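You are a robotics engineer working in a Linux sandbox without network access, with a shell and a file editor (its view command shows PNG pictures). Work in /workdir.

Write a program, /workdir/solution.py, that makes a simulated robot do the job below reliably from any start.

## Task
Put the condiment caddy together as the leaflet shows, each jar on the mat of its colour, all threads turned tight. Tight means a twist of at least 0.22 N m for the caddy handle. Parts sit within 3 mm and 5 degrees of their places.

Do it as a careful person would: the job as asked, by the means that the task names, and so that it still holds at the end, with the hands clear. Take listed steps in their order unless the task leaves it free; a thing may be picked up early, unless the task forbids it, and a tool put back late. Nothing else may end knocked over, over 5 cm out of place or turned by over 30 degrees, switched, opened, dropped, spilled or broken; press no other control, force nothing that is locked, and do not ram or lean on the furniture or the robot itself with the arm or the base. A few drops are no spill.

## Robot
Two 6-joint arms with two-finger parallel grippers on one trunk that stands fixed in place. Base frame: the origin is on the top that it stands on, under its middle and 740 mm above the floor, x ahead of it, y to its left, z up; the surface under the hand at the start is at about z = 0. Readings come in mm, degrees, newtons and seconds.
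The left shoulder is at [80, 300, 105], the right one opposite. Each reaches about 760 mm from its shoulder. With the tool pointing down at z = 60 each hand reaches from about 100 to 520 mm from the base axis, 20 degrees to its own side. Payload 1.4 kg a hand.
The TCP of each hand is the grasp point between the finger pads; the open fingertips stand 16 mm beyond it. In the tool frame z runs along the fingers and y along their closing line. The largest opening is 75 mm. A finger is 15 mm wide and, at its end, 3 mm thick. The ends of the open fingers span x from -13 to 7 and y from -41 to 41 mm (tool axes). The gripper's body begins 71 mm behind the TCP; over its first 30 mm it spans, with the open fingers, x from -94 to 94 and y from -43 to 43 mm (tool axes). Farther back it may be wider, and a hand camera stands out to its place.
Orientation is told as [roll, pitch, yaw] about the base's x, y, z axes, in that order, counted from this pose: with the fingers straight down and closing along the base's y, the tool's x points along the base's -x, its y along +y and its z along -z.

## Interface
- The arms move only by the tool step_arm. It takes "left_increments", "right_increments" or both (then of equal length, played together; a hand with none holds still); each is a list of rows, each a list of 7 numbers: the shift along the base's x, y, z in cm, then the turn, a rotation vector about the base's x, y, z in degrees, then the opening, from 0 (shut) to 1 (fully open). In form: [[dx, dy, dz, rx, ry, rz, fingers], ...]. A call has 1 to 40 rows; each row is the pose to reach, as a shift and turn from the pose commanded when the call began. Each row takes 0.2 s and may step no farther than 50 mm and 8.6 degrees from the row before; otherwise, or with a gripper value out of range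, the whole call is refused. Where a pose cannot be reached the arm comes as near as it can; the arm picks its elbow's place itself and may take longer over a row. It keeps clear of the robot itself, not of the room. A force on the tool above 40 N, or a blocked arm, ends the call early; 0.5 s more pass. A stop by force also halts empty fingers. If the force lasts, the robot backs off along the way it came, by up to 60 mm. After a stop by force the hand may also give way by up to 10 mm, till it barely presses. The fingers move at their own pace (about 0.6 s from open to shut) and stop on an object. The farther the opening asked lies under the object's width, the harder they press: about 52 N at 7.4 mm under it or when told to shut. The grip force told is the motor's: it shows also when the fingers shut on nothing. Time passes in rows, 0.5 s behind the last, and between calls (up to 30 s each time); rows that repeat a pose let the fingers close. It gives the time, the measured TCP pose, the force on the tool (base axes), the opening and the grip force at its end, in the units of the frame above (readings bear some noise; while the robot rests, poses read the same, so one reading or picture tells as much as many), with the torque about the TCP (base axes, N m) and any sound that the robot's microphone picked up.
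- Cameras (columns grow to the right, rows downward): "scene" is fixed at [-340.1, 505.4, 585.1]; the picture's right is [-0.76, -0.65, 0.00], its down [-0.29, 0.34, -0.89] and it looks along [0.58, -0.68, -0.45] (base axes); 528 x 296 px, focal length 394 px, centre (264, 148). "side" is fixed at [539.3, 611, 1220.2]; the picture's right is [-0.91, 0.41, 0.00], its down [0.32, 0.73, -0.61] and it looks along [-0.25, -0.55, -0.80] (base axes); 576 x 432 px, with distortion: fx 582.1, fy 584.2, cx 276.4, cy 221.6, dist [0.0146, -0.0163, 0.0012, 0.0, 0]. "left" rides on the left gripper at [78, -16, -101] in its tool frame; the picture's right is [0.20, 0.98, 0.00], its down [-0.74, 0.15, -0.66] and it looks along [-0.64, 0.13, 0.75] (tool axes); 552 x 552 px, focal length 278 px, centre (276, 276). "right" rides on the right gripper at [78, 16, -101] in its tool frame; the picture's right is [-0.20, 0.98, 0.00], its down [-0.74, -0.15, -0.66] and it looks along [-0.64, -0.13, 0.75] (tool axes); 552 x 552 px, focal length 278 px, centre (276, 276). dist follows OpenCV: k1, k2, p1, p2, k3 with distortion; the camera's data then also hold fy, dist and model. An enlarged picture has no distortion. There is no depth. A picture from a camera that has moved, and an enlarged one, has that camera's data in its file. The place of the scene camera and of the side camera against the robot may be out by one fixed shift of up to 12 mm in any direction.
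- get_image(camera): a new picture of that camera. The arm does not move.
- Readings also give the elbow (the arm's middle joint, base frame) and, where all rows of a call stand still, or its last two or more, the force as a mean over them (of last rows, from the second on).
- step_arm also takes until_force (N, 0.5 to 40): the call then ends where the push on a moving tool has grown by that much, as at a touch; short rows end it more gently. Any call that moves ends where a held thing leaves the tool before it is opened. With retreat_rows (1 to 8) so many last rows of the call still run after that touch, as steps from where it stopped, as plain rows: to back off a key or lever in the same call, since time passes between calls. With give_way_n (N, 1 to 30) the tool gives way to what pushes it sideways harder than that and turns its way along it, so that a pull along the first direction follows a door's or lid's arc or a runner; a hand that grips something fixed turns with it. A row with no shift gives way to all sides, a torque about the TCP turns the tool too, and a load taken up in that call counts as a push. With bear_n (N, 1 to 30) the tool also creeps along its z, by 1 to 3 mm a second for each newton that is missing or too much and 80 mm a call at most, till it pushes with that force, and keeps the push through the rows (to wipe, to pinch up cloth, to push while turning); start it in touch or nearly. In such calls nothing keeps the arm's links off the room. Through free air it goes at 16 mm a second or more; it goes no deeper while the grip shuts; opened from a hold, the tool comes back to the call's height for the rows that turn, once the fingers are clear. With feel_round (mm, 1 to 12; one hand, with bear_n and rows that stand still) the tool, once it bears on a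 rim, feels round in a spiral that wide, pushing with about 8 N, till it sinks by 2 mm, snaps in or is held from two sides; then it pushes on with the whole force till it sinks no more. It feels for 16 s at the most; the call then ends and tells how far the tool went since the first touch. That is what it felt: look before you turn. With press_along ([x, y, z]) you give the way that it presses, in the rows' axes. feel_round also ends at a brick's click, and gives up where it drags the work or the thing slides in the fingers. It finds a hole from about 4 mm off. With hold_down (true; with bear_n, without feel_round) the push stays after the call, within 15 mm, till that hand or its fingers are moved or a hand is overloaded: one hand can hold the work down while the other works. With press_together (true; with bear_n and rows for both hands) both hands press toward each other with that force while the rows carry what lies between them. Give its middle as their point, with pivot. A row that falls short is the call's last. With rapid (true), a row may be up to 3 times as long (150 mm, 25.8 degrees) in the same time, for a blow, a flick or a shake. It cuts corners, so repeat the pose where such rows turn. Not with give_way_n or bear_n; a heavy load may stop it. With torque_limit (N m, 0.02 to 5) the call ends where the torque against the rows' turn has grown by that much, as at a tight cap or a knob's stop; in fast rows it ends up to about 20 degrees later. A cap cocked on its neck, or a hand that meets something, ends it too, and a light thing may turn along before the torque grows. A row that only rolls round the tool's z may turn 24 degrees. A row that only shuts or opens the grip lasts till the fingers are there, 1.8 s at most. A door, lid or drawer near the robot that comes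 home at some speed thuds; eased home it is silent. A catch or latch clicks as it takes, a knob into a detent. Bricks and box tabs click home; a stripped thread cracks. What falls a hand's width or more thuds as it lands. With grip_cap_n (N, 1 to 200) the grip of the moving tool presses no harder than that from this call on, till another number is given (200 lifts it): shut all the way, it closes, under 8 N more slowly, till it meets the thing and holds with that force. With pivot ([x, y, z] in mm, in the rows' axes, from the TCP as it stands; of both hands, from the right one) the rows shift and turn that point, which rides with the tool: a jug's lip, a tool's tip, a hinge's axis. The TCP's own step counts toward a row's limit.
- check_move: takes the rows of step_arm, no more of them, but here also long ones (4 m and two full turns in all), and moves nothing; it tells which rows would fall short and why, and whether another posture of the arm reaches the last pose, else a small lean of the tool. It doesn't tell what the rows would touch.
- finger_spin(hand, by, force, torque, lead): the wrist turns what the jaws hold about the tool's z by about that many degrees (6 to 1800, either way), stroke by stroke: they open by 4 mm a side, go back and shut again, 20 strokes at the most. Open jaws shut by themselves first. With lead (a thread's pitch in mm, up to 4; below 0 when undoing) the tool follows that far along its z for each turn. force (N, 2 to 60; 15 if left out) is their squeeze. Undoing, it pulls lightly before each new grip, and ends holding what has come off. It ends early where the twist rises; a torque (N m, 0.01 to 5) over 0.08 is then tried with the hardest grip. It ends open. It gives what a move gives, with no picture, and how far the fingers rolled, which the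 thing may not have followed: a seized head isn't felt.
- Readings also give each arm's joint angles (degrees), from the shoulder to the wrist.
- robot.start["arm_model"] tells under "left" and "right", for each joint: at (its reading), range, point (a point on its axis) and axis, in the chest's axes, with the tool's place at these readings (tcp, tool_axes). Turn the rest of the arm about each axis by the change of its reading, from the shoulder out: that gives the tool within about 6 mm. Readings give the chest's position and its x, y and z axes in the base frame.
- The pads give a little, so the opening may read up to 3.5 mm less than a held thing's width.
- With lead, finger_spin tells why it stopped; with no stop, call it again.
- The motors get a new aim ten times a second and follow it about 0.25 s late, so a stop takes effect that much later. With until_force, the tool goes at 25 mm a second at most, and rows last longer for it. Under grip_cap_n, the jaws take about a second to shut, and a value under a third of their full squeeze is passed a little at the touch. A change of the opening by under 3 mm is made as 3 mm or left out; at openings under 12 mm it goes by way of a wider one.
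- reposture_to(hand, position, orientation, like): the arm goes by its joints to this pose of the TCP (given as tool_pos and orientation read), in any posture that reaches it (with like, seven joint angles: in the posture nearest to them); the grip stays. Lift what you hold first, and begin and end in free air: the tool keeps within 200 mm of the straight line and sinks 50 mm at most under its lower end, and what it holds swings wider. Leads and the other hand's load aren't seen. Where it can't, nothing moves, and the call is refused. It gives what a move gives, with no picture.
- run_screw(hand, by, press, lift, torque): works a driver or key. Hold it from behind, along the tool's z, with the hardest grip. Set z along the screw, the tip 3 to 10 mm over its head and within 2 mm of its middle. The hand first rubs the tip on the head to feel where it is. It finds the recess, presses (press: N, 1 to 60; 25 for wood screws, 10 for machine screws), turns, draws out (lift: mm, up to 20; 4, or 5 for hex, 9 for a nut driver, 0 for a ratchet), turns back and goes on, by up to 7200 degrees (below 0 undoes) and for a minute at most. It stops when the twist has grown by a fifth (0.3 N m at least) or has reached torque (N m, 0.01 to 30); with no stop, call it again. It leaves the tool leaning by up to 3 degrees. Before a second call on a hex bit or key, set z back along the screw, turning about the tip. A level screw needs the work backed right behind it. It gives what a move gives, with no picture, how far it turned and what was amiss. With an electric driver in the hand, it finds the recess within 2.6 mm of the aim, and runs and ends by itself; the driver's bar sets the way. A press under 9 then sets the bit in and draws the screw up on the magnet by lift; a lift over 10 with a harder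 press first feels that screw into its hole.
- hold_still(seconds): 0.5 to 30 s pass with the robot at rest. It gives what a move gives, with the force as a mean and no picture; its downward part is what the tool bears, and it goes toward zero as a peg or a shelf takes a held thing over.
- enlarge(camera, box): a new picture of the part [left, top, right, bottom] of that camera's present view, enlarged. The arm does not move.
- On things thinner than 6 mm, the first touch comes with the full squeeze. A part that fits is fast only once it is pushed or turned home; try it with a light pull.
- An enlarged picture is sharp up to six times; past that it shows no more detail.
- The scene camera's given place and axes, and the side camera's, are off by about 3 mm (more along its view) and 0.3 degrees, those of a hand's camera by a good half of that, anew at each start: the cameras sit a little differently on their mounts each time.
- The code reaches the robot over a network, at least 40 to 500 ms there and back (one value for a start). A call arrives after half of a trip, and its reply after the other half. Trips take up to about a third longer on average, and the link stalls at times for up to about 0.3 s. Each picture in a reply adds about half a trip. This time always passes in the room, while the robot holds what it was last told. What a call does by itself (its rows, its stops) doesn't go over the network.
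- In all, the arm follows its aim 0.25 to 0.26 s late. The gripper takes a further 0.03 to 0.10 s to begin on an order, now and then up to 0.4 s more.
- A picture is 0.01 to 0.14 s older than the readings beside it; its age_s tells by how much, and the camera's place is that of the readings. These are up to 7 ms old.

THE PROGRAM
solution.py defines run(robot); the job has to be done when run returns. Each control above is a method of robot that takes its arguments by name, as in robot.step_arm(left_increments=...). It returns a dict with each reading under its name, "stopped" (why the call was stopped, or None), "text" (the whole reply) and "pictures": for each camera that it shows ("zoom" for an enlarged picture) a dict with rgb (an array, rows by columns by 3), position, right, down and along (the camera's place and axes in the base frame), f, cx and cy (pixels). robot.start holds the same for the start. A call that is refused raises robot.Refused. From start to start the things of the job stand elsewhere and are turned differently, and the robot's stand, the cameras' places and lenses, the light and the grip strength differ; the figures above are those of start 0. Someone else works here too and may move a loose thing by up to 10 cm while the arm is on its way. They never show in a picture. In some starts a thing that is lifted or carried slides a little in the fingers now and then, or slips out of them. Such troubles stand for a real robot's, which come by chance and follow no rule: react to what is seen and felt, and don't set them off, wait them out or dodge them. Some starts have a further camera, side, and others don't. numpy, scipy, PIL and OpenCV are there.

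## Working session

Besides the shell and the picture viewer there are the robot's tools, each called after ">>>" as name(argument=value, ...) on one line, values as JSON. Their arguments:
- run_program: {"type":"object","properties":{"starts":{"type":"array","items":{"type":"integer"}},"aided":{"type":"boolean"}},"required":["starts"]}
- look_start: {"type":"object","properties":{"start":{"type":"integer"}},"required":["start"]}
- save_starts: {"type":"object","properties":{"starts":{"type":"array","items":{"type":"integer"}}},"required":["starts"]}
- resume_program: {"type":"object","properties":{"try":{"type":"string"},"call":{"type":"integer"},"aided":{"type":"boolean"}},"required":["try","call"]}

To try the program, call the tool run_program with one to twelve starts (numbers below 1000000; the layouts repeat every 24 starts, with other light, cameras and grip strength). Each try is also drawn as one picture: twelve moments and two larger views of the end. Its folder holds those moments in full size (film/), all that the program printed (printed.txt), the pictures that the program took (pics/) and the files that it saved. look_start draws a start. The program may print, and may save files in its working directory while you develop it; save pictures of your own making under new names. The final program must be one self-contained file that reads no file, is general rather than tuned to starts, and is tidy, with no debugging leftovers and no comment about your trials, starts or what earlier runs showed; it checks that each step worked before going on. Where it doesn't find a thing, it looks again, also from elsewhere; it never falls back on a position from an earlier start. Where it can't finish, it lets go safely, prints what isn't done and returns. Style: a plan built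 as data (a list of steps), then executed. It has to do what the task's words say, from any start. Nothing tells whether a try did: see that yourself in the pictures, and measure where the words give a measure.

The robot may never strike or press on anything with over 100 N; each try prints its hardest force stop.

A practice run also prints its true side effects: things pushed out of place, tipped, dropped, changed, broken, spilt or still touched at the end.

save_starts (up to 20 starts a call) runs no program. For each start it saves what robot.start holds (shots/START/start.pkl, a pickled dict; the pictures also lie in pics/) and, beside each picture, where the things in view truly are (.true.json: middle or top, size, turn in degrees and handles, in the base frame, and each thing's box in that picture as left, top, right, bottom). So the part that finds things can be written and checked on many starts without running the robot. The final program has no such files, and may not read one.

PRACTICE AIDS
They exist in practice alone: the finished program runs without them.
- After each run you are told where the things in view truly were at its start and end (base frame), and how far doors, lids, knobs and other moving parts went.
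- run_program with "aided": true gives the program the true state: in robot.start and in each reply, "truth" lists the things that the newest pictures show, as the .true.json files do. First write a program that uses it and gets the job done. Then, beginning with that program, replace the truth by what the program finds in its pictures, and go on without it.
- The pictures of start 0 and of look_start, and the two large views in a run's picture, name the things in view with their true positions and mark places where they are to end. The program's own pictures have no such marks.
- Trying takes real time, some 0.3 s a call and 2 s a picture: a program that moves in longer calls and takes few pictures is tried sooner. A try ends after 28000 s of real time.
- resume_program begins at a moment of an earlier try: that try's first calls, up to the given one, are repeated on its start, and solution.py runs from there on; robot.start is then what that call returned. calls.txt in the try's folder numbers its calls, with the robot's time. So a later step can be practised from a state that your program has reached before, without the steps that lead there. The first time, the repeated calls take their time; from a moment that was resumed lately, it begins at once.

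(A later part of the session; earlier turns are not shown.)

```bash
cd /workdir && cat src/c_vision.py src/d_arm.py
```

```text
# ---------------------------------------------------------------- pictures

def tone(rgb):
    """Brightness (played down) and two colour ratios, which shadows leave alone."""
    red, green, blue = np.moveaxis(np.log(np.asarray(rgb, np.float32) + 5), -1, 0)
    return np.stack([0.25 * green, 1.5 * (red - green), green - blue], -1)


def evened(tones):
    """Take the light's strength and cast out of a picture, going by the bare table in it."""
    small = cv2.resize(tones, None, fx=0.125, fy=0.125, interpolation=cv2.INTER_AREA) - tone(TABLE)
    weights = np.exp(-np.square(small[..., 1:] / 0.1).sum(-1, keepdims=True))
    sums = np.dstack([small * weights, weights])
    sums = cv2.GaussianBlur(sums, (0, 0), 3) + 0.03 * sums.mean((0, 1))
    return tones - cv2.resize(sums[..., :3] / (sums[..., 3:] + 1e-4), tones.shape[1::-1])


def sample(image, pixels):
    """An image's values at a table of (column, row) places."""
    return cv2.remap(image, (pixels - 0.5).astype(np.float32), None, cv2.INTER_LINEAR, borderMode=cv2.BORDER_REPLICATE)


def trace(pieces, eye, rays):
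    """For each ray the number of the first piece that it meets (-1: none), and how far off that is."""
    first, depth = np.full(len(rays), -1), np.full(len(rays), np.inf)
    for number, (pose, solid) in enumerate(pieces):
        met = solid.hit((eye - pose[:3, 3]) @ pose[:3, :3], rays @ pose[:3, :3])
        first[met < depth] = number
        depth = np.minimum(depth, met)
    return first, depth


@dataclass
class Outline:
    """Points on a thing's edges (in its frame), their outward directions in a picture and the change of tone there."""
    points: np.ndarray
    normals: np.ndarray
    contrast: np.ndarray
    share: float


class View:
    """A hand camera's picture, with the posture that it was taken in."""

    def __init__(self, arm, picture):
        self.arm, self.q = arm, arm.q
        axes, _, mirror = np.linalg.svd(np.array([picture["right"], picture["down"], picture["along"]], float).T)
        given = shift(picture["position"])
        given[:3, :3] = axes @ mirror
        self.mount = inverse(arm.reading) @ given
        self.focal, self.centre = picture["f"], np.array([picture["cx"], picture["cy"]])
        self.rgb = cv2.GaussianBlur(picture["rgb"].astype(np.float32), (0, 0), 0.6)
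        self.tone = evened(tone(cv2.GaussianBlur(self.rgb, (0, 0), 0.7)))
        self.clear = np.zeros(self.rgb.shape[:2], np.float32)
        self.clear[4:-4, 4:-4] = 1
        self.camera = self.mount
        for solid in hand_solids(round(arm.width), arm.side)[:-1]:
            hull = cv2.convexHull(self.pixels(solid.corners).astype(np.int32))
            cv2.fillConvexPoly(self.clear, hull, 0)
            cv2.polylines(self.clear, [hull], True, 0, 7)
        self.camera = self.camera_with(arm.errors)

    def camera_with(self, errors):
        return true_tool(self.arm.side, errors, self.q) @ self.mount @ nudge(errors[12:])

    def local(self, points):
        return (points - self.camera[:3, 3]) @ self.camera[:3, :3]

    def pixels(self, points):
        local = self.local(points)
        return self.centre + self.focal * local[..., :2] / np.maximum(local[..., 2:], 20)

    def rays(self, pixels):
        return unit(np.c_[(pixels - self.centre) / self.focal, np.ones(len(pixels))]) @ self.camera[:3, :3].T

    def shows(self, points):
        return (sample(self.clear, self.pixels(points)[None])[0] > 0.9) & (self.local(points)[:, 2] > 20)

    def outline(self, thing, others=(), spacing=3.0):
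        """The edges of a thing that this picture should show."""
        pieces = [piece for each in (thing, *others) for piece in each.pieces() if piece[1].colour]
        points, normals, owners = [], [], []
        for number, solid in enumerate(solid for solid in thing.kind.solids if solid.colour):
            flat = self.pixels(carried(thing.pose, solid.corners)).astype(np.float32)
            loops = [(solid.corners[cv2.convexHull(flat, returnPoints=False)[:, 0]], 1)]
            loops += [(circle(radius, z, at), -1) for *at, radius in solid.bores for z in solid.corners[[0, -1], 2]]
            for loop, outward in loops:
                loop = np.r_[loop, loop[:1]]
                flat = self.pixels(carried(thing.pose, loop))
                runs = np.diff(flat, axis=0)
                way = np.r_[0, np.cumsum(np.linalg.norm(runs, axis=1) + 1e-6)]
                count = int(np.clip(way[-1] / spacing, 8, 100))
                marks = (np.arange(count) + 0.5) * way[-1] / count
                outward *= np.sign(cv2.contourArea(flat.astype(np.float32), True))
                points.append(np.array([np.interp(marks, way, column) for column in loop.T]).T)
                normals.append(unit(runs[np.searchsorted(way, marks) - 1])[:, ::-1] * (outward, -outward))
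                owners += [number] * count
        points, normals = np.concatenate(points), np.concatenate(normals)
        places = carried(thing.pose, points)
        pixels, eye = self.pixels(places), self.camera[:3, 3]
        inner, _ = trace(pieces, eye, self.rays(pixels - 0.7 * normals))
        outer, depth = trace(pieces, eye, self.rays(pixels + 1.5 * normals))
        tones = tone([solid.colour for _, solid in pieces] + [TABLE])
        contrast = tones[inner] - tones[outer]
        kept = ((inner == owners) & (depth > np.linalg.norm(places - eye, axis=1) - 5)
                & (np.linalg.norm(contrast, axis=1) > 0.12))
        shown = kept & self.shows(places)
        return Outline(points[shown], normals[shown], contrast[shown], shown.sum() / max(kept.sum(), 1))

    def response(self, outline, pixels):
        """How well the change of tone at these places (..., point, 2) agrees with an outline's, from 0 to 1."""
        change = sample(self.tone, pixels - 1.5 * outline.normals) - sample(self.tone, pixels + 1.5 * outline.normals)
        along = (change * unit(outline.contrast)).sum(-1)
        return along / (np.abs(along) + 0.35 * np.linalg.norm(outline.contrast, axis=1))

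    def edges(self, outline, pose, reach):
        """The edge nearest each point of an outline: where it is, and how clearly it shows."""
        pixels = self.pixels(carried(pose, outline.points))
        offsets = np.arange(-reach, reach + 0.1, 0.5)
        response = self.response(outline, pixels + offsets[:, None, None] * outline.normals)
        best = np.argmax(response * (1 - 0.25 * (offsets[:, None] / reach) ** 2), axis=0)
        pixels = pixels + offsets[best, None] * outline.normals
        offsets = np.arange(-2, 2.1, 0.5)
        profile = sample(self.rgb, pixels + offsets[:, None, None] * outline.normals)
        slope = np.maximum((np.diff(profile, axis=0) * unit(profile[-1] - profile[0])).sum(-1), 1e-3) ** 2
        pixels = pixels + ((offsets[1:] - 0.25) @ slope / slope.sum(0))[:, None] * outline.normals
        return pixels, np.clip((response.max(0) - 0.2) / 0.3, 0, 1)


# ---------------------------------------------------------------- fitting a thing to pictures

ON_TABLE = np.array([20, 20, 1.0, 0.3, 0.3, 10])
ANYHOW = np.array([40, 40, 40, 6, 6, 10])
EDGE_ERROR = 1.5


@dataclass
class Fit:
    pose: np.ndarray
    quality: float
    information: np.ndarray


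def fit(views, thing, others=(), spread=ON_TABLE, reaches=(5, 3, 2), frame=None, start=None):
    """Move a thing's model onto its edges.  It may differ by about `spread` from its pose, in the axes of `frame`."""
    frame = shift(thing.pose[:3, 3]) if frame is None else frame
    pose = thing.pose if start is None else start
    prior = np.diag(1.0 / np.square(spread))
    if thing.kind.spin == ROUND:
        axis = pose[:3, 2] @ frame[:3, :3]
        prior[3:, 3:] += 100 * np.outer(axis, axis)
    for reach in reaches:
        found = []
        for view in views:
            outline = view.outline(Thing(thing.kind, pose), others)
            if len(outline.points) >= 8:
                found.append((view, outline, *view.edges(outline, pose, reach)))
        if not found:
            return Fit(thing.pose, 0.0, prior)
        clearness = np.concatenate([each[3] for each in found])
        for scale in np.array([1, 0.7, 0.5, 0.4]) * reach:
            misses, slopes = map(np.concatenate, zip(*(edge_misses(*each[:3], pose, frame) for each in found)))
            weights = clearness / (1 + (misses / scale) ** 2) ** 2 / EDGE_ERROR ** 2
            information = slopes.T @ (slopes * weights[:, None]) + prior
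            moved = as_six(inverse(frame) @ pose @ inverse(thing.pose) @ frame)
            step = np.linalg.solve(information, slopes.T @ (weights * misses) - prior @ moved)
            pose = frame @ nudge(moved + step) @ inverse(frame) @ thing.pose
    return Fit(pose, float(np.mean(clearness * (np.abs(misses) < 1.3))), information)


def edge_misses(view, outline, edges, pose, frame):
    """How far (px) the edges lie outside the outline, and how the outline follows a shift and turn in a frame."""
    places = carried(pose, outline.points)
    local = view.local(places)
    outward = np.c_[outline.normals, -(outline.normals * local[:, :2]).sum(1) / local[:, 2]]
    outward = view.focal * outward / local[:, 2:] @ view.camera[:3, :3].T @ frame[:3, :3]
    levers = carried(inverse(frame), places)
    return (((edges - view.pixels(places)) * outline.normals).sum(1),
            np.c_[outward, np.radians(np.cross(levers, outward))])


def scan(views, thing, others, span, axes=(X, Y)):
    """The pose, shifted by up to `span` along two axes, at which a thing's outline agrees best with the pictures."""
    shifts = np.array(list(itertools.product(np.arange(-span, span + 0.1), repeat=2))) @ axes
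    score = -1e-3 * np.linalg.norm(shifts, axis=1)
    for view in views:
        outline = view.outline(thing, others, 4.0)
        if len(outline.points):
            score += view.response(outline, view.pixels(carried(thing.pose, outline.points) + shifts[:, None])).mean(1)
    return shift(shifts[score.argmax()]) @ thing.pose


# ---------------------------------------------------------------- searching the table

TABLE_AREA = np.array([[-20.0, -860.0], [700.0, 860.0]])


def plan_view(views, level, cell, known):
    """The tones that the pictures show on a level plane over the table; NaN where none of them does."""
    xs, ys = (np.arange(low, high, cell) for low, high in TABLE_AREA.T)
    places = np.stack(np.meshgrid(xs, ys, [level], indexing="ij"), -1)[:, :, 0]
    layers = []
    for view in views:
        pixels = view.pixels(places)
        steep = unit(view.camera[:3, 3] - places)[..., 2] > 0.55
        shown = (sample(view.clear, pixels) > 0.9) & steep & (view.local(places)[..., 2] > 20)
        layers.append(np.where(shown[..., None], sample(view.tone, pixels), np.nan))
    layers = np.sort(layers, axis=0)
    count = np.isfinite(layers).sum(0, keepdims=True)
    plan = (np.take_along_axis(layers, (count - 1) // 2, 0) + np.take_along_axis(layers, count // 2, 0))[0] / 2
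    for pose, solid in (piece for thing in known for piece in thing.pieces()):
        corners = (carried(pose, solid.corners)[:, :2] - TABLE_AREA[0]) / cell
        cv2.fillConvexPoly(plan, cv2.convexHull(corners[:, ::-1].round().astype(np.int32)), tone(TABLE).tolist())
    return plan


@functools.lru_cache(None)
def stencils(kind, level, cell):
    """For each resting pose of a kind: where its colours, and the table around it, lie as seen from above."""
    size = max(np.linalg.norm(carried(kind.rests[level][0], solid.corners)[:, :2], axis=1).max() for solid in kind.solids)
    ticks = np.arange(-(size // cell) - 5, size // cell + 6) * cell
    rays = unit(np.array([(x, y, -2e4) for x in ticks for y in ticks]))
    result = []
    for rest in kind.rests[level]:
        pieces = [(rest, solid) for solid in kind.solids if solid.colour]
        first = trace(pieces, 2e4 * Z, rays)[0].reshape(len(ticks), -1)
        masks = {TABLE: cv2.dilate(np.float32(first >= 0), np.ones((9, 9))) * (first < 0)}
        for number, (_, solid) in enumerate(pieces):
            masks[solid.colour] = masks.get(solid.colour, 0) + np.float32(first == number)
        masks = {colour: mask / math.sqrt(mask.sum()) for colour, mask in masks.items() if mask.sum() >= 6}
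        total = sum(mask.sum() for mask in masks.values())
        result.append({colour: mask / total for colour, mask in masks.items()})
    return result


def sightings(views, kind, level, known, count):
    """The likeliest poses of a kind of thing, as seen from above, each with its likeness."""
    cell = 6.0 if kind in (BASE, LEAFLET) else 3.0
    plan = plan_view(views, level, cell, known)
    margin = len(stencils(kind, level, cell)[0][TABLE]) // 2
    size = [fft.next_fast_len(length + margin, True) for length in plan.shape[:2]]
    spectra = {}
    for colour in set().union(*stencils(kind, level, cell)):
        misfit = np.square(plan - tone(colour)).sum(-1) / max(np.square(tone(colour) - tone(TABLE)).sum(), 0.06)
        likeness = np.nan_to_num(np.clip(1 - misfit, 0, 1) * (0.6 if colour == TABLE else 1), nan=0.2)
        spectra[colour] = fft.rfft2(likeness, size)
    scores = np.array([fft.irfft2(sum(spectra[colour] * fft.rfft2(mask[::-1, ::-1], size) for colour, mask in masks.items()),
                                  size)[margin:, margin:] for masks in stencils(kind, level, cell)])
    best, found = scores.max(0), []
    for _ in range(count):
        row, column = np.unravel_index(best.argmax(), best.shape)
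        x, y = TABLE_AREA[0] + cell * np.array([row, column])
        found.append((best[row, column], shift(x, y, 0) @ kind.rests[level][scores[:, row, column].argmax()]))
        cv2.circle(best, (int(column), int(row)), int(24 / cell), 0, -1)
    return found


# ---------------------------------------------------------------- one arm with its camera

FRICTION_LAG = np.array([0.2, 0.2, 0.26, 0.26, 0.14, 0.14])


class Arm:
    """Poses that go in and out are true ones; joints are as the motors read them."""

    def __init__(self, robot, name):
        self.robot, self.name, self.side = robot, name, SIDES[name]
        self.errors = ERROR_MEAN.copy()
        self.drag = np.zeros(6)
        self.load = None
        self.hold = np.eye(4)
        self.read(robot.start)
        self.opening = self.width

    def read(self, reply):
        roll, pitch, yaw = reply[self.name + "_orientation"]
        self.reading = (shift(reply[self.name + "_tool_pos"]) @ turn(Z, yaw) @ turn(Y, pitch) @ turn(X, roll)
                        @ FINGERS_DOWN)
        q = backward(self.side, self.reading)
        self.q = self.q if q is None else q
        self.width = reply[self.name + "_grip_width"]
        self.force = np.array(reply[self.name + "_contact_force"])
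        self.torque = np.array(reply[self.name + "_wrist_torque"])
        if self.load:
            self.load.pose = self.tool @ self.hold

    def tool_at(self, q):
        return true_tool(self.side, self.errors, q)

    @property
    def tool(self):
        return self.tool_at(self.q)

    def solve(self, T, margin=1.0):
        """Joints that bring the tool to a pose, or None if they are not within their ranges."""
        q = backward(self.side, shift(-self.errors[9:12]) @ T)
        if q is None:
            return None
        q = q - joint_errors(self.errors, q)
        return q if np.all(q > JOINT_LOW + margin) and np.all(q < JOINT_HIGH - margin) else None

    def solve_leaning(self, T, most=30):
        """Like solve, but the fingers may lean away from the arm's foot, which lets the hand go higher."""
        away = heading(T[:3, 3] - T[:3, :3] @ WRIST_TO_TCP - arm_root(self.side))
        axis = turn(Z, away)[:3, 1]
        for extra in range(0, most + 1, 2):
            q = self.solve(stepped(T, np.r_[0, 0, 0, -extra * axis]), 2.0)
            if q is not None:
                return q
        return None

    def play(self, joints, openings=None, **options):
        """Run through postures, one a row.  Returns why the arm stopped early, or None."""
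        openings = [self.opening] * len(joints) if openings is None else openings
        origin, drag, aims = self.reading, self.drag, []
        for before, q in zip([self.q, *joints], joints):
            drag = np.clip(drag + 0.7 * (q - before), -FRICTION_LAG, FRICTION_LAG)
            aims.append(q + drag - self.drag)
        self.drag = drag
        for first in range(0, len(joints), 40):
            poses = [forward(self.side, q) for q in aims[first:first + 40]]
            rows = [[*(step_between(origin, T) * [0.1, 0.1, 0.1, 1, 1, 1]).tolist(), float(opening) / FULL_OPENING]
                    for T, opening in zip(poses, openings[first:])]
            try:
                reply = self.robot.step_arm(**{self.name + "_increments": rows}, **options)
            except self.robot.Refused as refusal:
                raise Trouble(f"the {self.name} arm refused a move: {refusal}")
            self.read(reply)
            self.opening = rows[-1][6] * FULL_OPENING
            if reply["stopped"] or "out of reach" in reply["text"]:
                return reply["stopped"] or "out of reach"
            origin = poses[-1]
        return None

    def sweep(self, postures, pace=40.0, **options):
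        """Go through postures, easing in and out, at up to pace mm a row."""
        way = np.array([self.q, *postures])
        fine = np.concatenate([way[:1]] + [np.linspace(a, b, 9)[1:] for a, b in zip(way, way[1:])])
        poses = [forward(self.side, q) for q in fine]
        steps = np.array([step_between(A, B) for A, B in zip(poses, poses[1:])])
        rows = np.maximum(np.linalg.norm(steps[:, :3], axis=1) / pace, np.linalg.norm(steps[:, 3:], axis=1) / 7.5)
        rows = np.r_[0, np.cumsum(rows + 1e-6)]
        k = np.arange(1, math.ceil(rows[-1]) + 3)
        marks = np.cumsum(np.minimum(np.minimum(k, k[::-1]), 3))
        marks = marks * rows[-1] / marks[-1]
        return self.play(np.array([np.interp(marks, rows, joint) for joint in fine.T]).T, **options)

    def straight(self, goal):
        """Postures on the straight way of the tool to a pose."""
        postures = [self.solve(T, 0.3) for T in line(self.tool, goal, 4)]
        if any(q is None for q in postures):
            raise Trouble(f"the {self.name} arm cannot reach a pose on its way")
        return postures

    def slide(self, goal, pace=12.0, **options):
        return self.sweep(self.straight(goal), pace, **options)

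    def settle(self, goal, within=0.7):
        """Correct what the joints' friction leaves over."""
        for _ in range(4):
            if np.linalg.norm(step_between(self.tool, goal)[:2]) < within:
                return
            self.play(self.straight(goal)[-1:] * 2)

    def grip(self, opening, **options):
        self.play([self.q] * 2, [opening] * 2, **options)
        self.drag = self.drag / 2

    def look(self):
        return View(self, self.robot.get_image(camera=self.name)["pictures"][self.name])
```

```bash
cd /workdir && cat src/e_survey.py src/f_planning.py
```

```text
# ---------------------------------------------------------------- calibration

def base_in(view, guess=None):
    """The base as a single picture shows it, or None.  Without a guess the whole picture is searched."""
    if guess is None:
        likeness, guess = sightings([view], BASE, BASE_TOP, [], 1)[0]
        if likeness < 0.42:
            return None
    frame = guess @ shift(0, 0, BASE_TOP)
    result = fit([view], Thing(BASE, guess), spread=ANYHOW, reaches=(12, 8, 5, 3, 2), frame=frame)
    shown = view.outline(Thing(BASE, result.pose)).share
    return result if result.quality > 0.6 and shown > 0.35 else None


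def calibrate(arms, records):
    """Choose the arms' errors so that all pictures put the base in one place, and return that place.

    A record is a view, the base's top as its camera sees it, and the weights of that measurement.
    """
    count = len(ERROR_MEAN)

    def errors_of(arm, values):
        return ERROR_MEAN + ERROR_SPREAD * values[count * arms.index(arm):][:count]

    def misses(values):
        top = inverse(standing(*values[-3:-1], BASE_TOP, values[-1]))
        seen = [weights @ as_six(top @ view.camera_with(errors_of(view.arm, values)) @ relative)
                for view, relative, weights in records]
        at_home = [step_between(forward(arm.side, HOME), true_tool(arm.side, errors_of(arm, values), HOME))[:3] / 4
                   for arm in arms]
        return np.r_[values[:-3], np.ravel(at_home), np.ravel([six / (1 + six @ six / 30) ** 0.25 for six in seen])]

    first = records[0][0].camera @ records[0][1]
    start = np.r_[np.ravel([(arm.errors - ERROR_MEAN) / ERROR_SPREAD for arm in arms]), first[:2, 3], heading(first[:, 0])]
    values = least_squares(misses, start, method="lm", ftol=1e-5).x
    for arm in arms:
        arm.errors = errors_of(arm, values)
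    return standing(*values[-3:-1], 0, values[-1])


def base_record(view, result):
    scatter = np.linalg.inv(result.information) / 9 + np.diag([0.4, 0.4, 0.4, 0.1, 0.1, 0.1]) ** 2
    return (view, inverse(view.camera) @ result.pose @ shift(0, 0, BASE_TOP),
            np.linalg.inv(np.linalg.cholesky(scatter)))


# ---------------------------------------------------------------- finding the parts

def best_views(views, thing, others, count):
    """The pictures that show a thing best."""
    corners = carried(thing.pose, np.concatenate([solid.corners[::5] for solid in thing.kind.solids]))
    worth = [view.shows(corners).mean() ** 2 / np.linalg.norm(view.local(corners.mean(0))) for view in views]
    ranked = [views[k] for k in np.argsort(worth)[::-1][:count + 2] if worth[k] > 0]
    return [view for view in ranked if len(view.outline(thing, others).points) >= 12][:count]


def overlapping(thing, others):
    """Whether a thing would stand where another one is."""
    def inside(a, b):
        points = np.concatenate([(solid.corners * 0.8 + solid.middle * 0.2)[::3] for solid in a.kind.solids]
                                + [[solid.middle for solid in a.kind.solids]])
        points = carried(inverse(b.pose) @ a.pose, points)
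        return any(solid.distance(points).min() < -0.5 for solid in b.kind.solids)
    return any(inside(thing, other) or inside(other, thing) for other in others)


def candidates(views, kind, known, count):
    """Where the pictures may show a kind of thing, best first, each place with a mark from 0 to 1."""
    found = []
    for level in kind.rests:
        for likeness, pose in sightings(views, kind, level, known, count + 3):
            thing = Thing(kind, pose)
            chosen = best_views(views, thing, known, 4) if likeness > 0.3 and not overlapping(thing, known) else []
            if chosen:
                reaches = (40, 20, 10, 5, 3) if kind is LEAFLET else (6, 4, 3, 2)
                thing.pose = fit(chosen, thing, known, reaches=reaches).pose
                marks = [fit([view], thing, known, ON_TABLE / [8, 8, 1, 1, 1, 8], (3, 2)).quality for view in chosen]
                found.append((likeness * sum(marks) / (len(marks) + 0.3) / 0.6, thing))
    return sorted(found, key=lambda pair: -pair[0])


# ---------------------------------------------------------------- keeping clear

FAR = 30.0
TIGHT = 1.0
ABOVE_PARTS = 85.0


@functools.lru_cache(None)
def skin(solid):
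    """Points spread over a piece's surface."""
    spacing = 5 if solid.radius < 30 else 10
    points = [solid.corners]
    for a, b, c in solid.corners[ConvexHull(solid.corners).simplices]:
        count = int(max(np.linalg.norm([b - a, c - a, c - b], axis=1)) / spacing * 1.5) + 1
        shares = np.array([(i, j) for i in range(count + 1) for j in range(count + 1 - i)]) / count
        points.append(a + shares @ [b - a, c - a])
    points = np.concatenate(points)
    return points[np.unique((points / spacing).round(), axis=0, return_index=True)[1]]


@functools.lru_cache(None)
def skin_of(solids):
    return np.concatenate([skin(solid) for solid in solids if not solid.flat])


def links(arm, q):
    """The shoulder, the elbow and the two wrist joints."""
    angles = np.radians([90, q[1], q[1] + q[2] - ELBOW_ZERO, q[1] + q[2] + q[3]])
    steps = np.c_[np.sin(angles), 0 * angles, np.cos(angles)] * [[SHOULDER_OUT], [UPPER_ARM], [FOREARM], [WRIST]]
    return carried(shift(arm_root(arm.side)) @ turn(Z, q[0]), np.cumsum(steps, axis=0))


class Space:
    """The room that an arm has among the things and the other arm."""

    def __init__(self, arm, other, things):
        joints = links(other, other.q)
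        pieces = [piece for thing in (*things, Thing(TRUNK, np.eye(4))) for piece in thing.pieces() if not piece[1].flat]
        pieces += [(np.eye(4), capsule(a, b, 45)) for a, b in zip(joints, joints[1:])]
        pieces += [(other.tool, solid) for solid in hand_solids(FULL_OPENING, other.side)]
        self.arm = arm
        self.pieces = [(inverse(pose), solid) for pose, solid in pieces]
        self.middles = np.array([carried(pose, solid.middle) for pose, solid in pieces])
        self.radii = np.array([solid.radius for _, solid in pieces])

    def distance(self, points, limit=FAR):
        """How near the points come to anything but the table; the limit at most."""
        middle = (points.min(0) + points.max(0)) / 2
        reach = np.linalg.norm(points - middle, axis=1).max()
        for k in np.flatnonzero(np.linalg.norm(self.middles - middle, axis=1) < self.radii + reach + limit):
            into, solid = self.pieces[k]
            local = carried(into, points)
            near = np.all(np.abs(local - solid.middle) < solid.half + max(limit, 0), axis=1)
            if near.any():
                limit = min(limit, solid.distance(local[near]).min())
        return limit

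    def clearance(self, q, opening, load=None, hold=None):
        """The narrowest gap that the arm leaves in a posture, and the height of its lowest point."""
        tool = self.arm.tool_at(q)
        solids = hand_solids(round(opening), self.arm.side)
        fingers, body = carried(tool, skin_of(solids[:-3])), carried(tool, skin_of(solids[-3:]))
        joints = links(self.arm, q)
        bones = np.concatenate([np.linspace(a, b, 8)[3:] for a, b in zip(joints, joints[1:])])
        gap = min(self.distance(fingers), self.distance(body, FAR + 3) - 3, self.distance(bones, FAR + 38) - 38)
        lowest = min(fingers[:, 2].min(), body[:, 2].min() - 3)
        if load:
            points = carried(tool @ hold, skin_of(tuple(load.solids)))
            gap, lowest = min(gap, self.distance(points)), min(lowest, points[:, 2].min())
        return gap, lowest


# ---------------------------------------------------------------- ways through the air

def polar(arm, T):
    """A tool pose as its bearing and distance from the arm's foot, its height, its yaw from that bearing and its tilt."""
    offset = T[:3, 3] - arm_root(arm.side)
    yaw = heading(T[:3, 1]) - 90
    tilt = math.degrees(math.atan2(turn(Z, yaw)[:3, 0] @ T[:3, 2], -T[2, 2]))
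    return np.array([heading(offset), math.hypot(*offset[:2]), T[2, 3], wrapped(yaw - heading(offset)), tilt])


def from_polar(arm, bearing, distance, height, yaw, tilt):
    x, y, _ = arm_root(arm.side) + distance * turn(Z, bearing)[:3, 0]
    return tool_pose((x, y, height), bearing + yaw, tilt)


def ways(arm, goal, most_lean):
    """Lists of postures that lead to a goal posture: up, across and down again, at several heights."""
    def lifted(place, height):
        while height > place[2] and arm.solve_leaning(from_polar(arm, *place[:2], height, *place[3:]), most_lean) is None:
            height -= 10
        return np.r_[place[:2], max(height, place[2]), place[3:]]

    ends = polar(arm, arm.tool), polar(arm, arm.tool_at(goal))
    for height, drawn_in in itertools.product((0, 130, 170, 210, 250, 290), (None, 330, 240, 170)):
        up = [lifted(end, height) for end in ends]
        vias = [lifted(np.r_[end[0], drawn_in, 0, 0, end[4]], max(height, 130)) for end in ends] if drawn_in else []
        corners = [ends[0], up[0], *vias, up[1], ends[1]]
        places = [place for a, b in zip(corners, corners[1:])
                  for place in np.linspace(a, b, math.ceil(np.abs((b - a) / [5, 25, 20, 10, 10]).max()) + 1)[1:]]
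        postures = [arm.solve_leaning(from_polar(arm, *place), most_lean) for place in places[:-1]]
        if all(q is not None for q in postures):
            yield postures + [goal]


def route(space, goal):
    """The way to a posture that is shortest for the room that it leaves."""
    arm = space.arm
    load = arm.load and arm.load.kind
    gap_at = functools.partial(space.clearance, opening=max(arm.opening, arm.width), load=load, hold=arm.hold)
    least = min(4.0, gap_at(arm.q)[0] - 0.5, gap_at(goal)[0] - 0.5)
    best, best_cost = None, math.inf
    for postures in ways(arm, goal, 10 if load in JARS.values() else 30):
        cost = 0.0
        for before, q in zip([arm.q] + postures, postures):
            gap, lowest = gap_at(q)
            move = step_between(forward(arm.side, before), forward(arm.side, q))
            exposed = np.linalg.norm(move[:2]) + np.linalg.norm(move[3:]) * 2
            risk = 150 / max(gap, 1) - 150 / FAR + 0.06 * max(ABOVE_PARTS - lowest, 0)
            cost += abs(move[2]) * (0.6 + 0.1 * risk) + exposed * (1 + risk)
            if gap < least or lowest < TIGHT or np.abs(q - before).max() > 45 or cost > best_cost:
                break
        else:
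            best, best_cost = postures, cost
    if best is None:
        raise Trouble(f"the {arm.name} arm finds no clear way")
    return best


# ---------------------------------------------------------------- choosing a grasp

@dataclass
class Carry:
    """How one arm takes a thing to a place."""
    cost: float
    arm: Arm
    hold: np.ndarray
    take: np.ndarray
    place: np.ndarray
    opening: float


def gripping(point, yaw, tilt, floor):
    """The tool pose that has its pads over a point and its fingertips down at a height."""
    tool = tool_pose(point, yaw, tilt) @ shift(0, 0, -8)
    return raised(tool, floor - carried(tool, [(7, 0, 16), (-5, 0, 16)])[:, 2].min())


def grasps(thing):
    """Pairs of a tool pose that grips a thing and the thing's pose (a lying pillar has two)."""
    kind, pose = thing.kind, thing.pose
    if lean(pose) < 45:
        point = carried(pose, kind.grip * Z)
        for tilt, yaw in itertools.product((0, 10, 20, 30, 40), range(0, 360, 180 if kind is SPOON else 15)):
            yield gripping(point, heading(pose[:3, 1]) * (kind.spin != ROUND) + yaw, tilt, point[2]), pose
    else:
        for pose in [pose] + [pose @ shift(0, 0, 44) @ turn(X, 180)] * (kind is PILLAR):
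            point = carried(pose, (kind.grip + 13) * Z)
            for tilt, yaw in itertools.product(range(-35, 56, 5), (0, 180)):
                yield gripping(point, heading(pose[:3, 2]) + yaw, tilt, max(point[2] - 13, 2)), pose


def stance_cost(space, tool, opening, rise):
    """How awkward it is to come down on a tool pose from `rise` higher; infinite where it cannot be done."""
    arm = space.arm
    postures = [arm.solve(tool, 4), arm.solve(raised(tool, rise), 2), arm.solve_leaning(raised(tool, rise + 30))]
    if any(q is None for q in postures):
        return math.inf
    gap = FAR
    for q in postures:
        here, lowest = space.clearance(q, opening)
        gap = min(gap, here)
        if min(gap, lowest) < TIGHT:
            return math.inf
    _, _, _, yaw, tilt = polar(arm, tool)
    return 15 / gap + abs(yaw) / 60 + (tilt / 20) ** 2 + max(60 - postures[0][2], 0) / 8


def best_carry(space, thing, seat, rise, tilts):
    """The easiest way for an arm to bring a thing to a seat, or None."""
    opening = thing.kind.width + 13
    costs = {}

    def cost_of(tool, rise):
        key = (rise, *np.round(tool[:3].ravel() * np.tile([30, 30, 30, 0.5], 3)))
        if key not in costs:
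            costs[key] = stance_cost(space, tool, opening, rise)
        return costs[key]

    best = None
    for take, pose in grasps(thing):
        hold = inverse(take) @ pose
        cost = cost_of(take, 25) + abs(polar(space.arm, take)[4]) / 100
        for turned_seat in turned(360, thing.kind.spin) if cost < (best.cost if best else math.inf) else []:
            put = seat @ turned_seat @ inverse(hold)
            if tilts[0] <= polar(space.arm, put)[4] <= tilts[1]:
                total = cost + cost_of(put, rise)
                if total < (best.cost if best else math.inf):
                    best = Carry(total, space.arm, hold, take, seat @ turned_seat, opening)
    return best
```

```bash
cd /workdir && cat src/g_job.py dev/rec.py dev/t1.py lib/dv.py lib/dims.py tr.py
```

```text
# ---------------------------------------------------------------- the work

SURVEY = [(-65, 1), (-30, 1), (5, 1), (40, 1), (75, 1), (60, -1), (25, -1), (-10, -1), (-45, -1), (-75, -1)]
CALIBRATION = [(150, 0, 15), (135, 60, 10), (125, 105, 0), (170, 0, 40), (135, -60, 10), (125, -105, 0)]
STOCK = [(LEAFLET, 1), (PLATE, 1), (RACK, 1), (HANDLE, 1), (LID, 4), *[(jar, 1) for jar in JARS.values()], (PILLAR, 4)]
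IN_HAND = np.array([3, 1.5, 3, 1, 4, 3])
SURE = 0.3


@dataclass
class Step:
    """Put a part on its seat, which is given on the base.  It first meets the caddy `sink` above that."""
    text: str
    kind: Kind
    seat: np.ndarray
    sink: float


def parked(arm):
    return np.array([70.0 * arm.side, 0, 75, 84, 0, 0])


class Job:
    def __init__(self, robot):
        self.arms = [Arm(robot, name) for name in SIDES]
        self.things = []
        self.caddy = []

    # ------------------------------------------------------------ moving

    def other(self, arm):
        return self.arms[1 - self.arms.index(arm)]

    def others(self, thing):
        return [each for each in self.things if each is not thing]

    def space(self, arm):
        return Space(arm, self.other(arm), self.others(arm.load))

    def go(self, arm, posture):
        if posture is None:
            raise Trouble(f"the {arm.name} arm cannot reach its goal")
        stopped = arm.sweep(route(self.space(arm), posture), 30 if arm.load else 45)
        if stopped:
            raise Trouble(f"the {arm.name} arm was stopped on its way: {stopped}")

    def park(self, arm):
        if np.abs(arm.q - parked(arm)).max() > 3:
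            self.go(arm, parked(arm))

    def lower(self, arm, goal, press=0.0):
        """Go down to a pose, and aim `press` below it.  Returns how far short of the pose the tool stays."""
        arm.slide(raised(goal, -press), 5)
        return arm.tool[2, 3] - goal[2, 3]

    # ------------------------------------------------------------ looking

    def survey(self):
        """Pictures of the whole table from high above it."""
        views = []
        for arm in self.arms:
            arm.opening = 0
            for number, (swing, way) in enumerate(SURVEY):
                posture = np.array([swing * arm.side, 5, 75, 84, 25 * way * arm.side, -100.0 * way * arm.side])
                if number == 0:
                    self.park(self.other(arm))
                    self.go(arm, posture)
                else:
                    arm.sweep([posture], 45)
                views.append(arm.look())
        return views

    def take_stock(self):
        for arm in self.arms:
            arm.opening = 0
            arm.sweep([arm.solve_leaning(raised(arm.tool, height)) for height in (40, 80, 120)] + [parked(arm)])
        views = self.survey()
        records = [base_record(view, found) for view in views for found in [base_in(view)] if found]
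        base = Thing(BASE, calibrate(self.arms, records))
        self.things, self.caddy = [base], [base]
        for view in views:
            view.camera = view.camera_with(view.arm.errors)
        for kind, count in STOCK:
            for mark, thing in candidates(views, kind, self.things, count):
                if mark > SURE and count and not overlapping(thing, self.things):
                    self.things.append(thing)
                    count -= 1
        rack = next(thing for thing in self.things if thing.kind is RACK)
        self.things += [Thing(SPOON, rack.pose @ shift(x, y, 8)) for x, y in RACK_HOLES]
        for arm in self.arms[::-1]:
            self.park(self.other(arm))
            bearing, distance = polar(arm, base.pose)[:2]
            for height, yaw, tilt in CALIBRATION:
                for nearer in range(0, 250, 40):
                    posture = arm.solve_leaning(from_polar(arm, bearing, distance - nearer, height, yaw, tilt), 10)
                    if posture is not None and self.space(arm).clearance(posture, 0)[0] > 20:
                        self.go(arm, posture)
                        view = arm.look()
                        found = base_in(view, base.pose)
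                        records += [base_record(view, found)] if found else []
                        break
        base.pose = calibrate(self.arms, records)
        for view in views:
            view.camera = view.camera_with(view.arm.errors)
        for thing in self.things[1:]:
            if thing.kind is not SPOON:
                thing.pose = fit(best_views(views, thing, self.others(thing), 4), thing, self.others(thing)).pose
        for spoon, (x, y) in zip(self.things[-4:], RACK_HOLES):
            spoon.pose = rack.pose @ shift(x, y, 8)

    def refresh(self, view, thing, span=10):
        """Correct a thing's pose by a picture."""
        others = self.others(thing)
        result = fit([view], thing, others, start=scan([view], thing, others, span))
        if result.quality < SURE:
            raise Trouble(f"the {thing.kind.name} is not where it was")
        thing.pose = result.pose

    def refresh_caddy(self, view):
        guide = next((thing for thing in self.caddy if thing.kind is PLATE), self.caddy[0])
        before = guide.pose
        self.refresh(view, guide)
        for thing in self.caddy:
            if thing is not guide:
                thing.pose = guide.pose @ inverse(before) @ thing.pose

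    def refresh_hold(self, view):
        arm = view.arm
        others, tool = self.others(arm.load), arm.tool
        result = fit([view], arm.load, others, IN_HAND, (2, 2), tool)
        if result.quality < 0.45:
            result = fit([view], arm.load, others, IN_HAND, frame=tool, start=scan([view], arm.load, others, 6, tool[:3, [0, 2]].T))
        if result.quality < SURE:
            raise Trouble(f"the {arm.load.kind.name} is not seen in the hand")
        arm.hold, arm.load.pose = inverse(tool) @ result.pose, result.pose

    # ------------------------------------------------------------ handling

    def take(self, thing, carry):
        arm = carry.arm
        self.park(self.other(arm))
        arm.opening = carry.opening
        grasp = inverse(thing.pose) @ carry.take
        self.go(arm, arm.solve_leaning(raised(carry.take, 55)))
        self.refresh(arm.look(), thing)
        arm.sweep([arm.solve_leaning(raised(thing.pose @ grasp, height)) for height in (40, 25)], 15)
        if self.lower(arm, thing.pose @ grasp) > 3:
            raise Trouble(f"the fingers do not get round the {thing.kind.name}")
        self.refresh(arm.look(), thing, 4)
        arm.settle(thing.pose @ grasp, 1.5)
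        arm.grip(0)
        if abs(arm.width - thing.kind.width + 1.5) > 4:
            raise Trouble(f"the grip on the {thing.kind.name} failed")
        arm.load, arm.hold = thing, inverse(arm.tool) @ thing.pose @ grasp @ carry.hold
        arm.hold[1, 3] -= carried(arm.hold, (thing.kind.grip + 8) * Z)[1]
        arm.slide(raised(arm.tool, 24), 8)
        self.refresh_hold(arm.look())

    def put(self, carry, sink):
        arm, base = carry.arm, self.caddy[0]
        seat = inverse(base.pose) @ carry.place

        def goal(height):
            return raised(base.pose @ seat @ inverse(arm.hold), height)

        self.go(arm, arm.solve_leaning(goal(sink + 22)))
        for height in (sink + 8, sink + 2.5):
            view = arm.look()
            self.refresh_hold(view)
            self.refresh_caddy(view)
            arm.slide(goal(height), 6)
        arm.settle(goal(height), 1.0)
        if self.lower(arm, goal(0), 4) > 3:
            raise Trouble(f"the {arm.load.kind.name} does not go in")
        thing, arm.load = arm.load, None
        arm.grip(carry.opening)
        arm.sweep([arm.solve_leaning(raised(arm.tool, height)) for height in (15, 30, 45, 60)], 15)
        return thing

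    def do(self, step):
        seat = self.caddy[0].pose @ step.seat
        loose = [thing for thing in self.things if thing.kind is step.kind and thing not in self.caddy]
        carries = [(best_carry(self.space(arm), thing, seat, step.sink + 8, (-5, 45)), thing) for thing in loose for arm in self.arms]
        carries = [pair for pair in carries if pair[0]]
        if not carries:
            raise Trouble("no grasp")
        carry, thing = min(carries, key=lambda pair: pair[0].cost)
        self.take(thing, carry)
        self.put(carry, step.sink)
        thing.pose = self.caddy[0].pose @ step.seat
        self.caddy.append(thing)
        view = carry.arm.look()
        self.refresh_caddy(view)
        self.refresh(view, thing, 4)


PLAN = [
    *[Step(f"pillar {n}", PILLAR, shift(x, y, BASE_TOP - 9), 9) for n, (x, y) in enumerate(SIDE_SOCKETS, 1)],
    Step("ring plate", PLATE, shift(0, 0, PLATE_SEAT), ROD_TOP - PLATE_SEAT),
    *[Step(f"{name} jar", JARS[name], shift(x, y, BASE_TOP), 35) for name, ((x, y), _) in MATS.items()],
    *[Step(f"lid on the {name} jar", LID, shift(x, y, BASE_TOP + 63.5), 6.5) for name, ((x, y), _) in MATS.items()],
    *[Step(f"spoon {n}", SPOON, shift(x, y, 10), 45) for n, (x, y) in enumerate(CORNER_SOCKETS, 1)],
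]


# ---- dev only
import pickle, time, traceback
np.set_printoptions(precision=1, suppress=True, linewidth=170)
EV=[]; REC=[None]
def ev(*a):
    s=' '.join(str(x) for x in a); EV.append(s); print(f'[{REC[0].n}]',s)
class Rec:
    def __init__(s, robot):
        s.r=robot; s.start=robot.start; s.Refused=robot.Refused; s.log=[('start',{},robot.start)]; s.n=0; s.fits=[]; REC[0]=s; s.truth=None
    def __getattr__(s,name):
        def f(**k):
            s.n+=1
            r=getattr(s.r,name)(**k)
            c=dict(r); c['pictures']={n:{**p,'rgb':cv2.imencode('.png',p['rgb'])[1]} for n,p in r.get('pictures',{}).items()}
            s.log.append((name,k,c)); s.last=r; return r
        return f
    def dump(s): pickle.dump(s.log,open('rec.pkl','wb')); pickle.dump(s.fits,open('fits.pkl','wb'))
_vi=View.__init__
def _view(s,arm,p):
    _vi(s,arm,p); s.n=REC[0].n; s.width=arm.width; s.reading=arm.reading
View.__init__=_view
_fit=fit; QUIET=[True]
def fit(views,thing,others=(),*a,**k):
    r=_fit(views,thing,others,*a,**k)
    if len(views)==1 and not QUIET[0]:
        v=views[0]; fr=k.get('frame'); held=thing is v.arm.load
        fr=shift(thing.pose[:3,3]) if fr is None else fr
        REC[0].fits.append(dict(n=v.n,arm=v.arm.name,camera=v.camera,kind=thing.kind.name,prior=thing.pose,pose=r.pose,q=r.quality,held=held,tool=v.arm.tool_at(v.q),others=[(o.kind.name,o.pose) for o in others]))
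        ev(f'  fit#{len(REC[0].fits)-1}',thing.kind.name,'held' if held else '','q%.2f'%r.quality,'moved',as_six(inverse(fr)@r.pose@inverse(thing.pose)@fr),'at',r.pose[:3,3])
    return r
_play=Arm.play
def _p(s,joints,openings=None,**o):
    w=s.width; r=_play(s,joints,openings,**o)
    if not QUIET[0] or r:
        ev('   ',s.name[0],len(joints),'rows',o or '','at',s.tool[:3,3],'miss',step_between(s.tool_at(joints[-1]),s.tool),'F',s.force,'w%.1f'%s.width,r or '')
    return r
Arm.play=_p
def run(robot):
    robot=Rec(robot); job=Job(robot)
    try:
        t=time.time(); job.take_stock(); ev('stock',time.time()-t)
        for a in job.arms: ev(a.errors)
        for t in job.things: ev(t.kind.name,t.pose[:3,3],round(heading(t.pose[:3,0])),round(lean(t.pose)))
        QUIET[0]=False
        for step in PLAN:
            ev('STEP',step.text); job.do(step)
    except Exception: traceback.print_exc(); ev(traceback.format_exc()[-400:])
    robot.dump()
import sys,pickle,json,time; sys.path.insert(0,'/workdir/lib')
import glob
from replay import *
import types
S=types.ModuleType('S'); sys.modules['S']=S
exec(compile(''.join(open(f).read() for f in sorted(glob.glob('/workdir/src/*.py'))),'/tmp/all.py','exec'),S.__dict__)
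open('/tmp/all.py','w').write(''.join(open(f).read() for f in sorted(glob.glob('/workdir/src/*.py'))))
globals().update({k:v for k,v in S.__dict__.items() if not k.startswith('__')})
np.set_printoptions(precision=1,suppress=True,linewidth=170)
class Fake:
    def __init__(s,start): s.start=start
def views_of(run):
    L=load(run); r=Fake(L[0][2]); arms={n:Arm(r,n) for n in SIDES}; V=[]
    for n,k,rep in L[1:]:
        if 'left_tool_pos' in rep:
            for a in arms.values(): a.read(rep)
        for c,p in rep['pictures'].items():
            if c in arms: V.append(View(arms[c],p))
    return arms,V,L
def draw(view,items,scale=1,box=None,others=(),mask=False):
    im=np.clip(view.rgb,0,255).astype(np.uint8)
    if mask: im=(im*(0.75+0.25*view.clear[...,None])).astype(np.uint8); im[...,2]=np.where(view.clear<1,np.minimum(im[...,2].astype(int)+40,255),im[...,2])
    x0,y0,x1,y1=box or (0,0,552,552)
    im=cv2.resize(np.pad(im,((300,300),(300,300),(0,0)))[y0+300:y1+300,x0+300:x1+300],None,fx=scale,fy=scale,interpolation=cv2.INTER_CUBIC)
    for t in items:
        o=view.outline(t,[x for x in list(items)+list(others) if x is not t])
        for p in (view.pixels(carried(t.pose,o.points))-(x0,y0))*scale: cv2.circle(im,(int(p[0]),int(p[1])),1 if scale>2 else 0,(255,0,255) if scale>1 else (0,0,255),-1)
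    return im
def crop(view,t,size=200,others=(),margin=1.25):
    px=np.concatenate([view.pixels(carried(t.pose,s.corners)) for s in t.kind.solids]); c=(px.min(0)+px.max(0))/2; h=int(min((px.max(0)-px.min(0)).max()/2*margin+4,290))
    x,y=np.clip(c,0,552).astype(int)
    return cv2.resize(draw(view,[t],size/(2*h),(x-h,y-h,x+h,y+h),others),(size,size))
def truth_of(st):
    out=[]
    for c in ('side','scene','left','right'):
        try: th=json.load(open(f'/workdir/shots/{st}/pics/000_{c}.true.json'))['things']
        except Exception: continue
        for t in th:
            if not any(t['centre']==o['centre'] for o in out): out.append(t)
    return out
def near_truth(tr,t):
    c=carried(t.pose,np.concatenate([s.corners for s in t.kind.solids])); c=(c.min(0)+c.max(0))/2
    o=min(tr,key=lambda o:np.hypot(*(c[:2]-o['centre'][:2]))); d=c[:2]-o['centre'][:2]
    return f"{o['name'][:14]} {d}" if np.hypot(*d)<25 else f'? {c[:2]}'
def calibrated(run):
    arms,V,L=views_of(run); arms=list(arms.values())
    import os
    f=f'/tmp/cal_{run}.pkl'
    if not os.path.exists(f):
        recs=[base_record(v,r) for v in V for r in [base_in(v)] if r]
        B=calibrate(arms,recs); pickle.dump((B,[a.errors for a in arms]),open(f,'wb'))
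    B,E=pickle.load(open(f,'rb'))
    for a,e in zip(arms,E): a.errors=e
    for v in V: v.camera=v.camera_with(v.arm.errors)
    return arms,V,Thing(BASE,B)
KINDS={k.name:k for k in [BASE,PLATE,RACK,HANDLE,LID,PILLAR,SPOON,LEAFLET,*JARS.values()]}
_cache={}
def fit_view(run,i):
    if run not in _cache: _cache[run]=(pickle.load(open(f'/workdir/runs/{run}/rec.pkl','rb')),pickle.load(open(f'/workdir/runs/{run}/fits.pkl','rb')))
    L,F=_cache[run]; f=F[i]; n=f['n']; p=dict(L[n][2]['pictures'][f['arm']]); p['rgb']=cv2.imdecode(p['rgb'],1)
    while 'left_tool_pos' not in L[n][2]: n-=1
    a=Arm(Fake(L[n][2]),f['arm']); v=View(a,p); v.camera=f['camera']; v.tool=f['tool']
    return v,Thing(KINDS[f['kind']],f['pose']),[Thing(KINDS[k],p) for k,p in f['others']],f
def show_fits(run,ids,size=330,cols=5,margin=1.3):
    ims=[]
    for i in ids:
        v,t,o,f=fit_view(run,i); im=crop(v,t,size,o,margin); cv2.putText(im,f"{i} q{f['q']:.2f}",(3,14),0,.5,(0,255,255)); ims.append(im)
    save(grid(ims,cols))
import sys; sys.path.insert(0,'/workdir/lib')
from dv import *
def cost(kinds,data):
    tot=0; qs=[]
    for v,t,o,f in data:
        k=kinds(t.kind); th=Thing(k,t.pose)
        r=fit([v],th,o,IN_HAND*[1,1,1,1,.3,1] if f['held'] else ON_TABLE*[1,1,.7,1,1,1],(3,2),v.tool if f['held'] else None)
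        ol=v.outline(Thing(k,r.pose),o); e,c=v.edges(ol,r.pose,2); m,_=edge_misses(v,ol,e,r.pose,np.eye(4))
        d=step_between(t.pose,r.pose)
        tot+=np.mean(c*np.exp(-m*m/1.0))-0.01*(d[2]**2 if not f['held'] else 0); qs.append(r.quality)
    return tot/len(data),qs
def optimise(make,p,data,steps=(1,.5,.25)):
    p=dict(p); best,qs=cost(make(**p),data); print('start %.3f'%best,np.round(qs,2)*100)
    for st in steps:
        for k in p:
            for sg in (1,-1):
                moved=False
                while True:
                    q=dict(p); q[k]+=sg*st; c,qq=cost(make(**q),data)
                    if c>best+1e-3: p,best,qs,moved=q,c,qq,True
                    else: break
                if moved: break
        print('%.3f'%best,p,np.round(qs,2)*100,flush=True)
    return p
def data_of(run,ids,dz=0):
    D=[fit_view(run,i) for i in ids]
    for v,t,o,f in D:
        v.camera=raised(v.camera,dz); v.tool=raised(v.tool,dz)
        for x in o:
            if x.kind is not BASE and x.pose[2,3]>5: x.pose=raised(x.pose,dz)
        if f['held'] or t.pose[2,3]>5: t.pose=raised(t.pose,dz)
        else: t.pose=t.pose.copy(); t.pose[2,3]=0
    return D
import json,pickle,sys
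for i in range(12):
    d=json.load(open(f'shots/{i}/pics/000_side.true.json'))
    s=pickle.load(open(f'shots/{i}/start.pkl','rb'))
    print(i,'L',s['left_tool_pos'],'R',s['right_tool_pos'])
    by={}
    for c in ('side','scene','left','right'):
      for t in json.load(open(f'shots/{i}/pics/000_{c}.true.json'))['things']:
        v=(int(t['centre'][0]),int(t['centre'][1]),int(t['yaw']))
        if v not in by.setdefault(t['name'],[]): by[t['name']].append(v)
    print('   ',' | '.join(k.replace('condiment ','').replace('brass ','')+' '+' '.join(f'{a},{b}'+(f'@{c}' if k in('caddy base','ring plate','caddy handle','condiment spoon') else '') for a,b,c in v) for k,v in by.items()))
```

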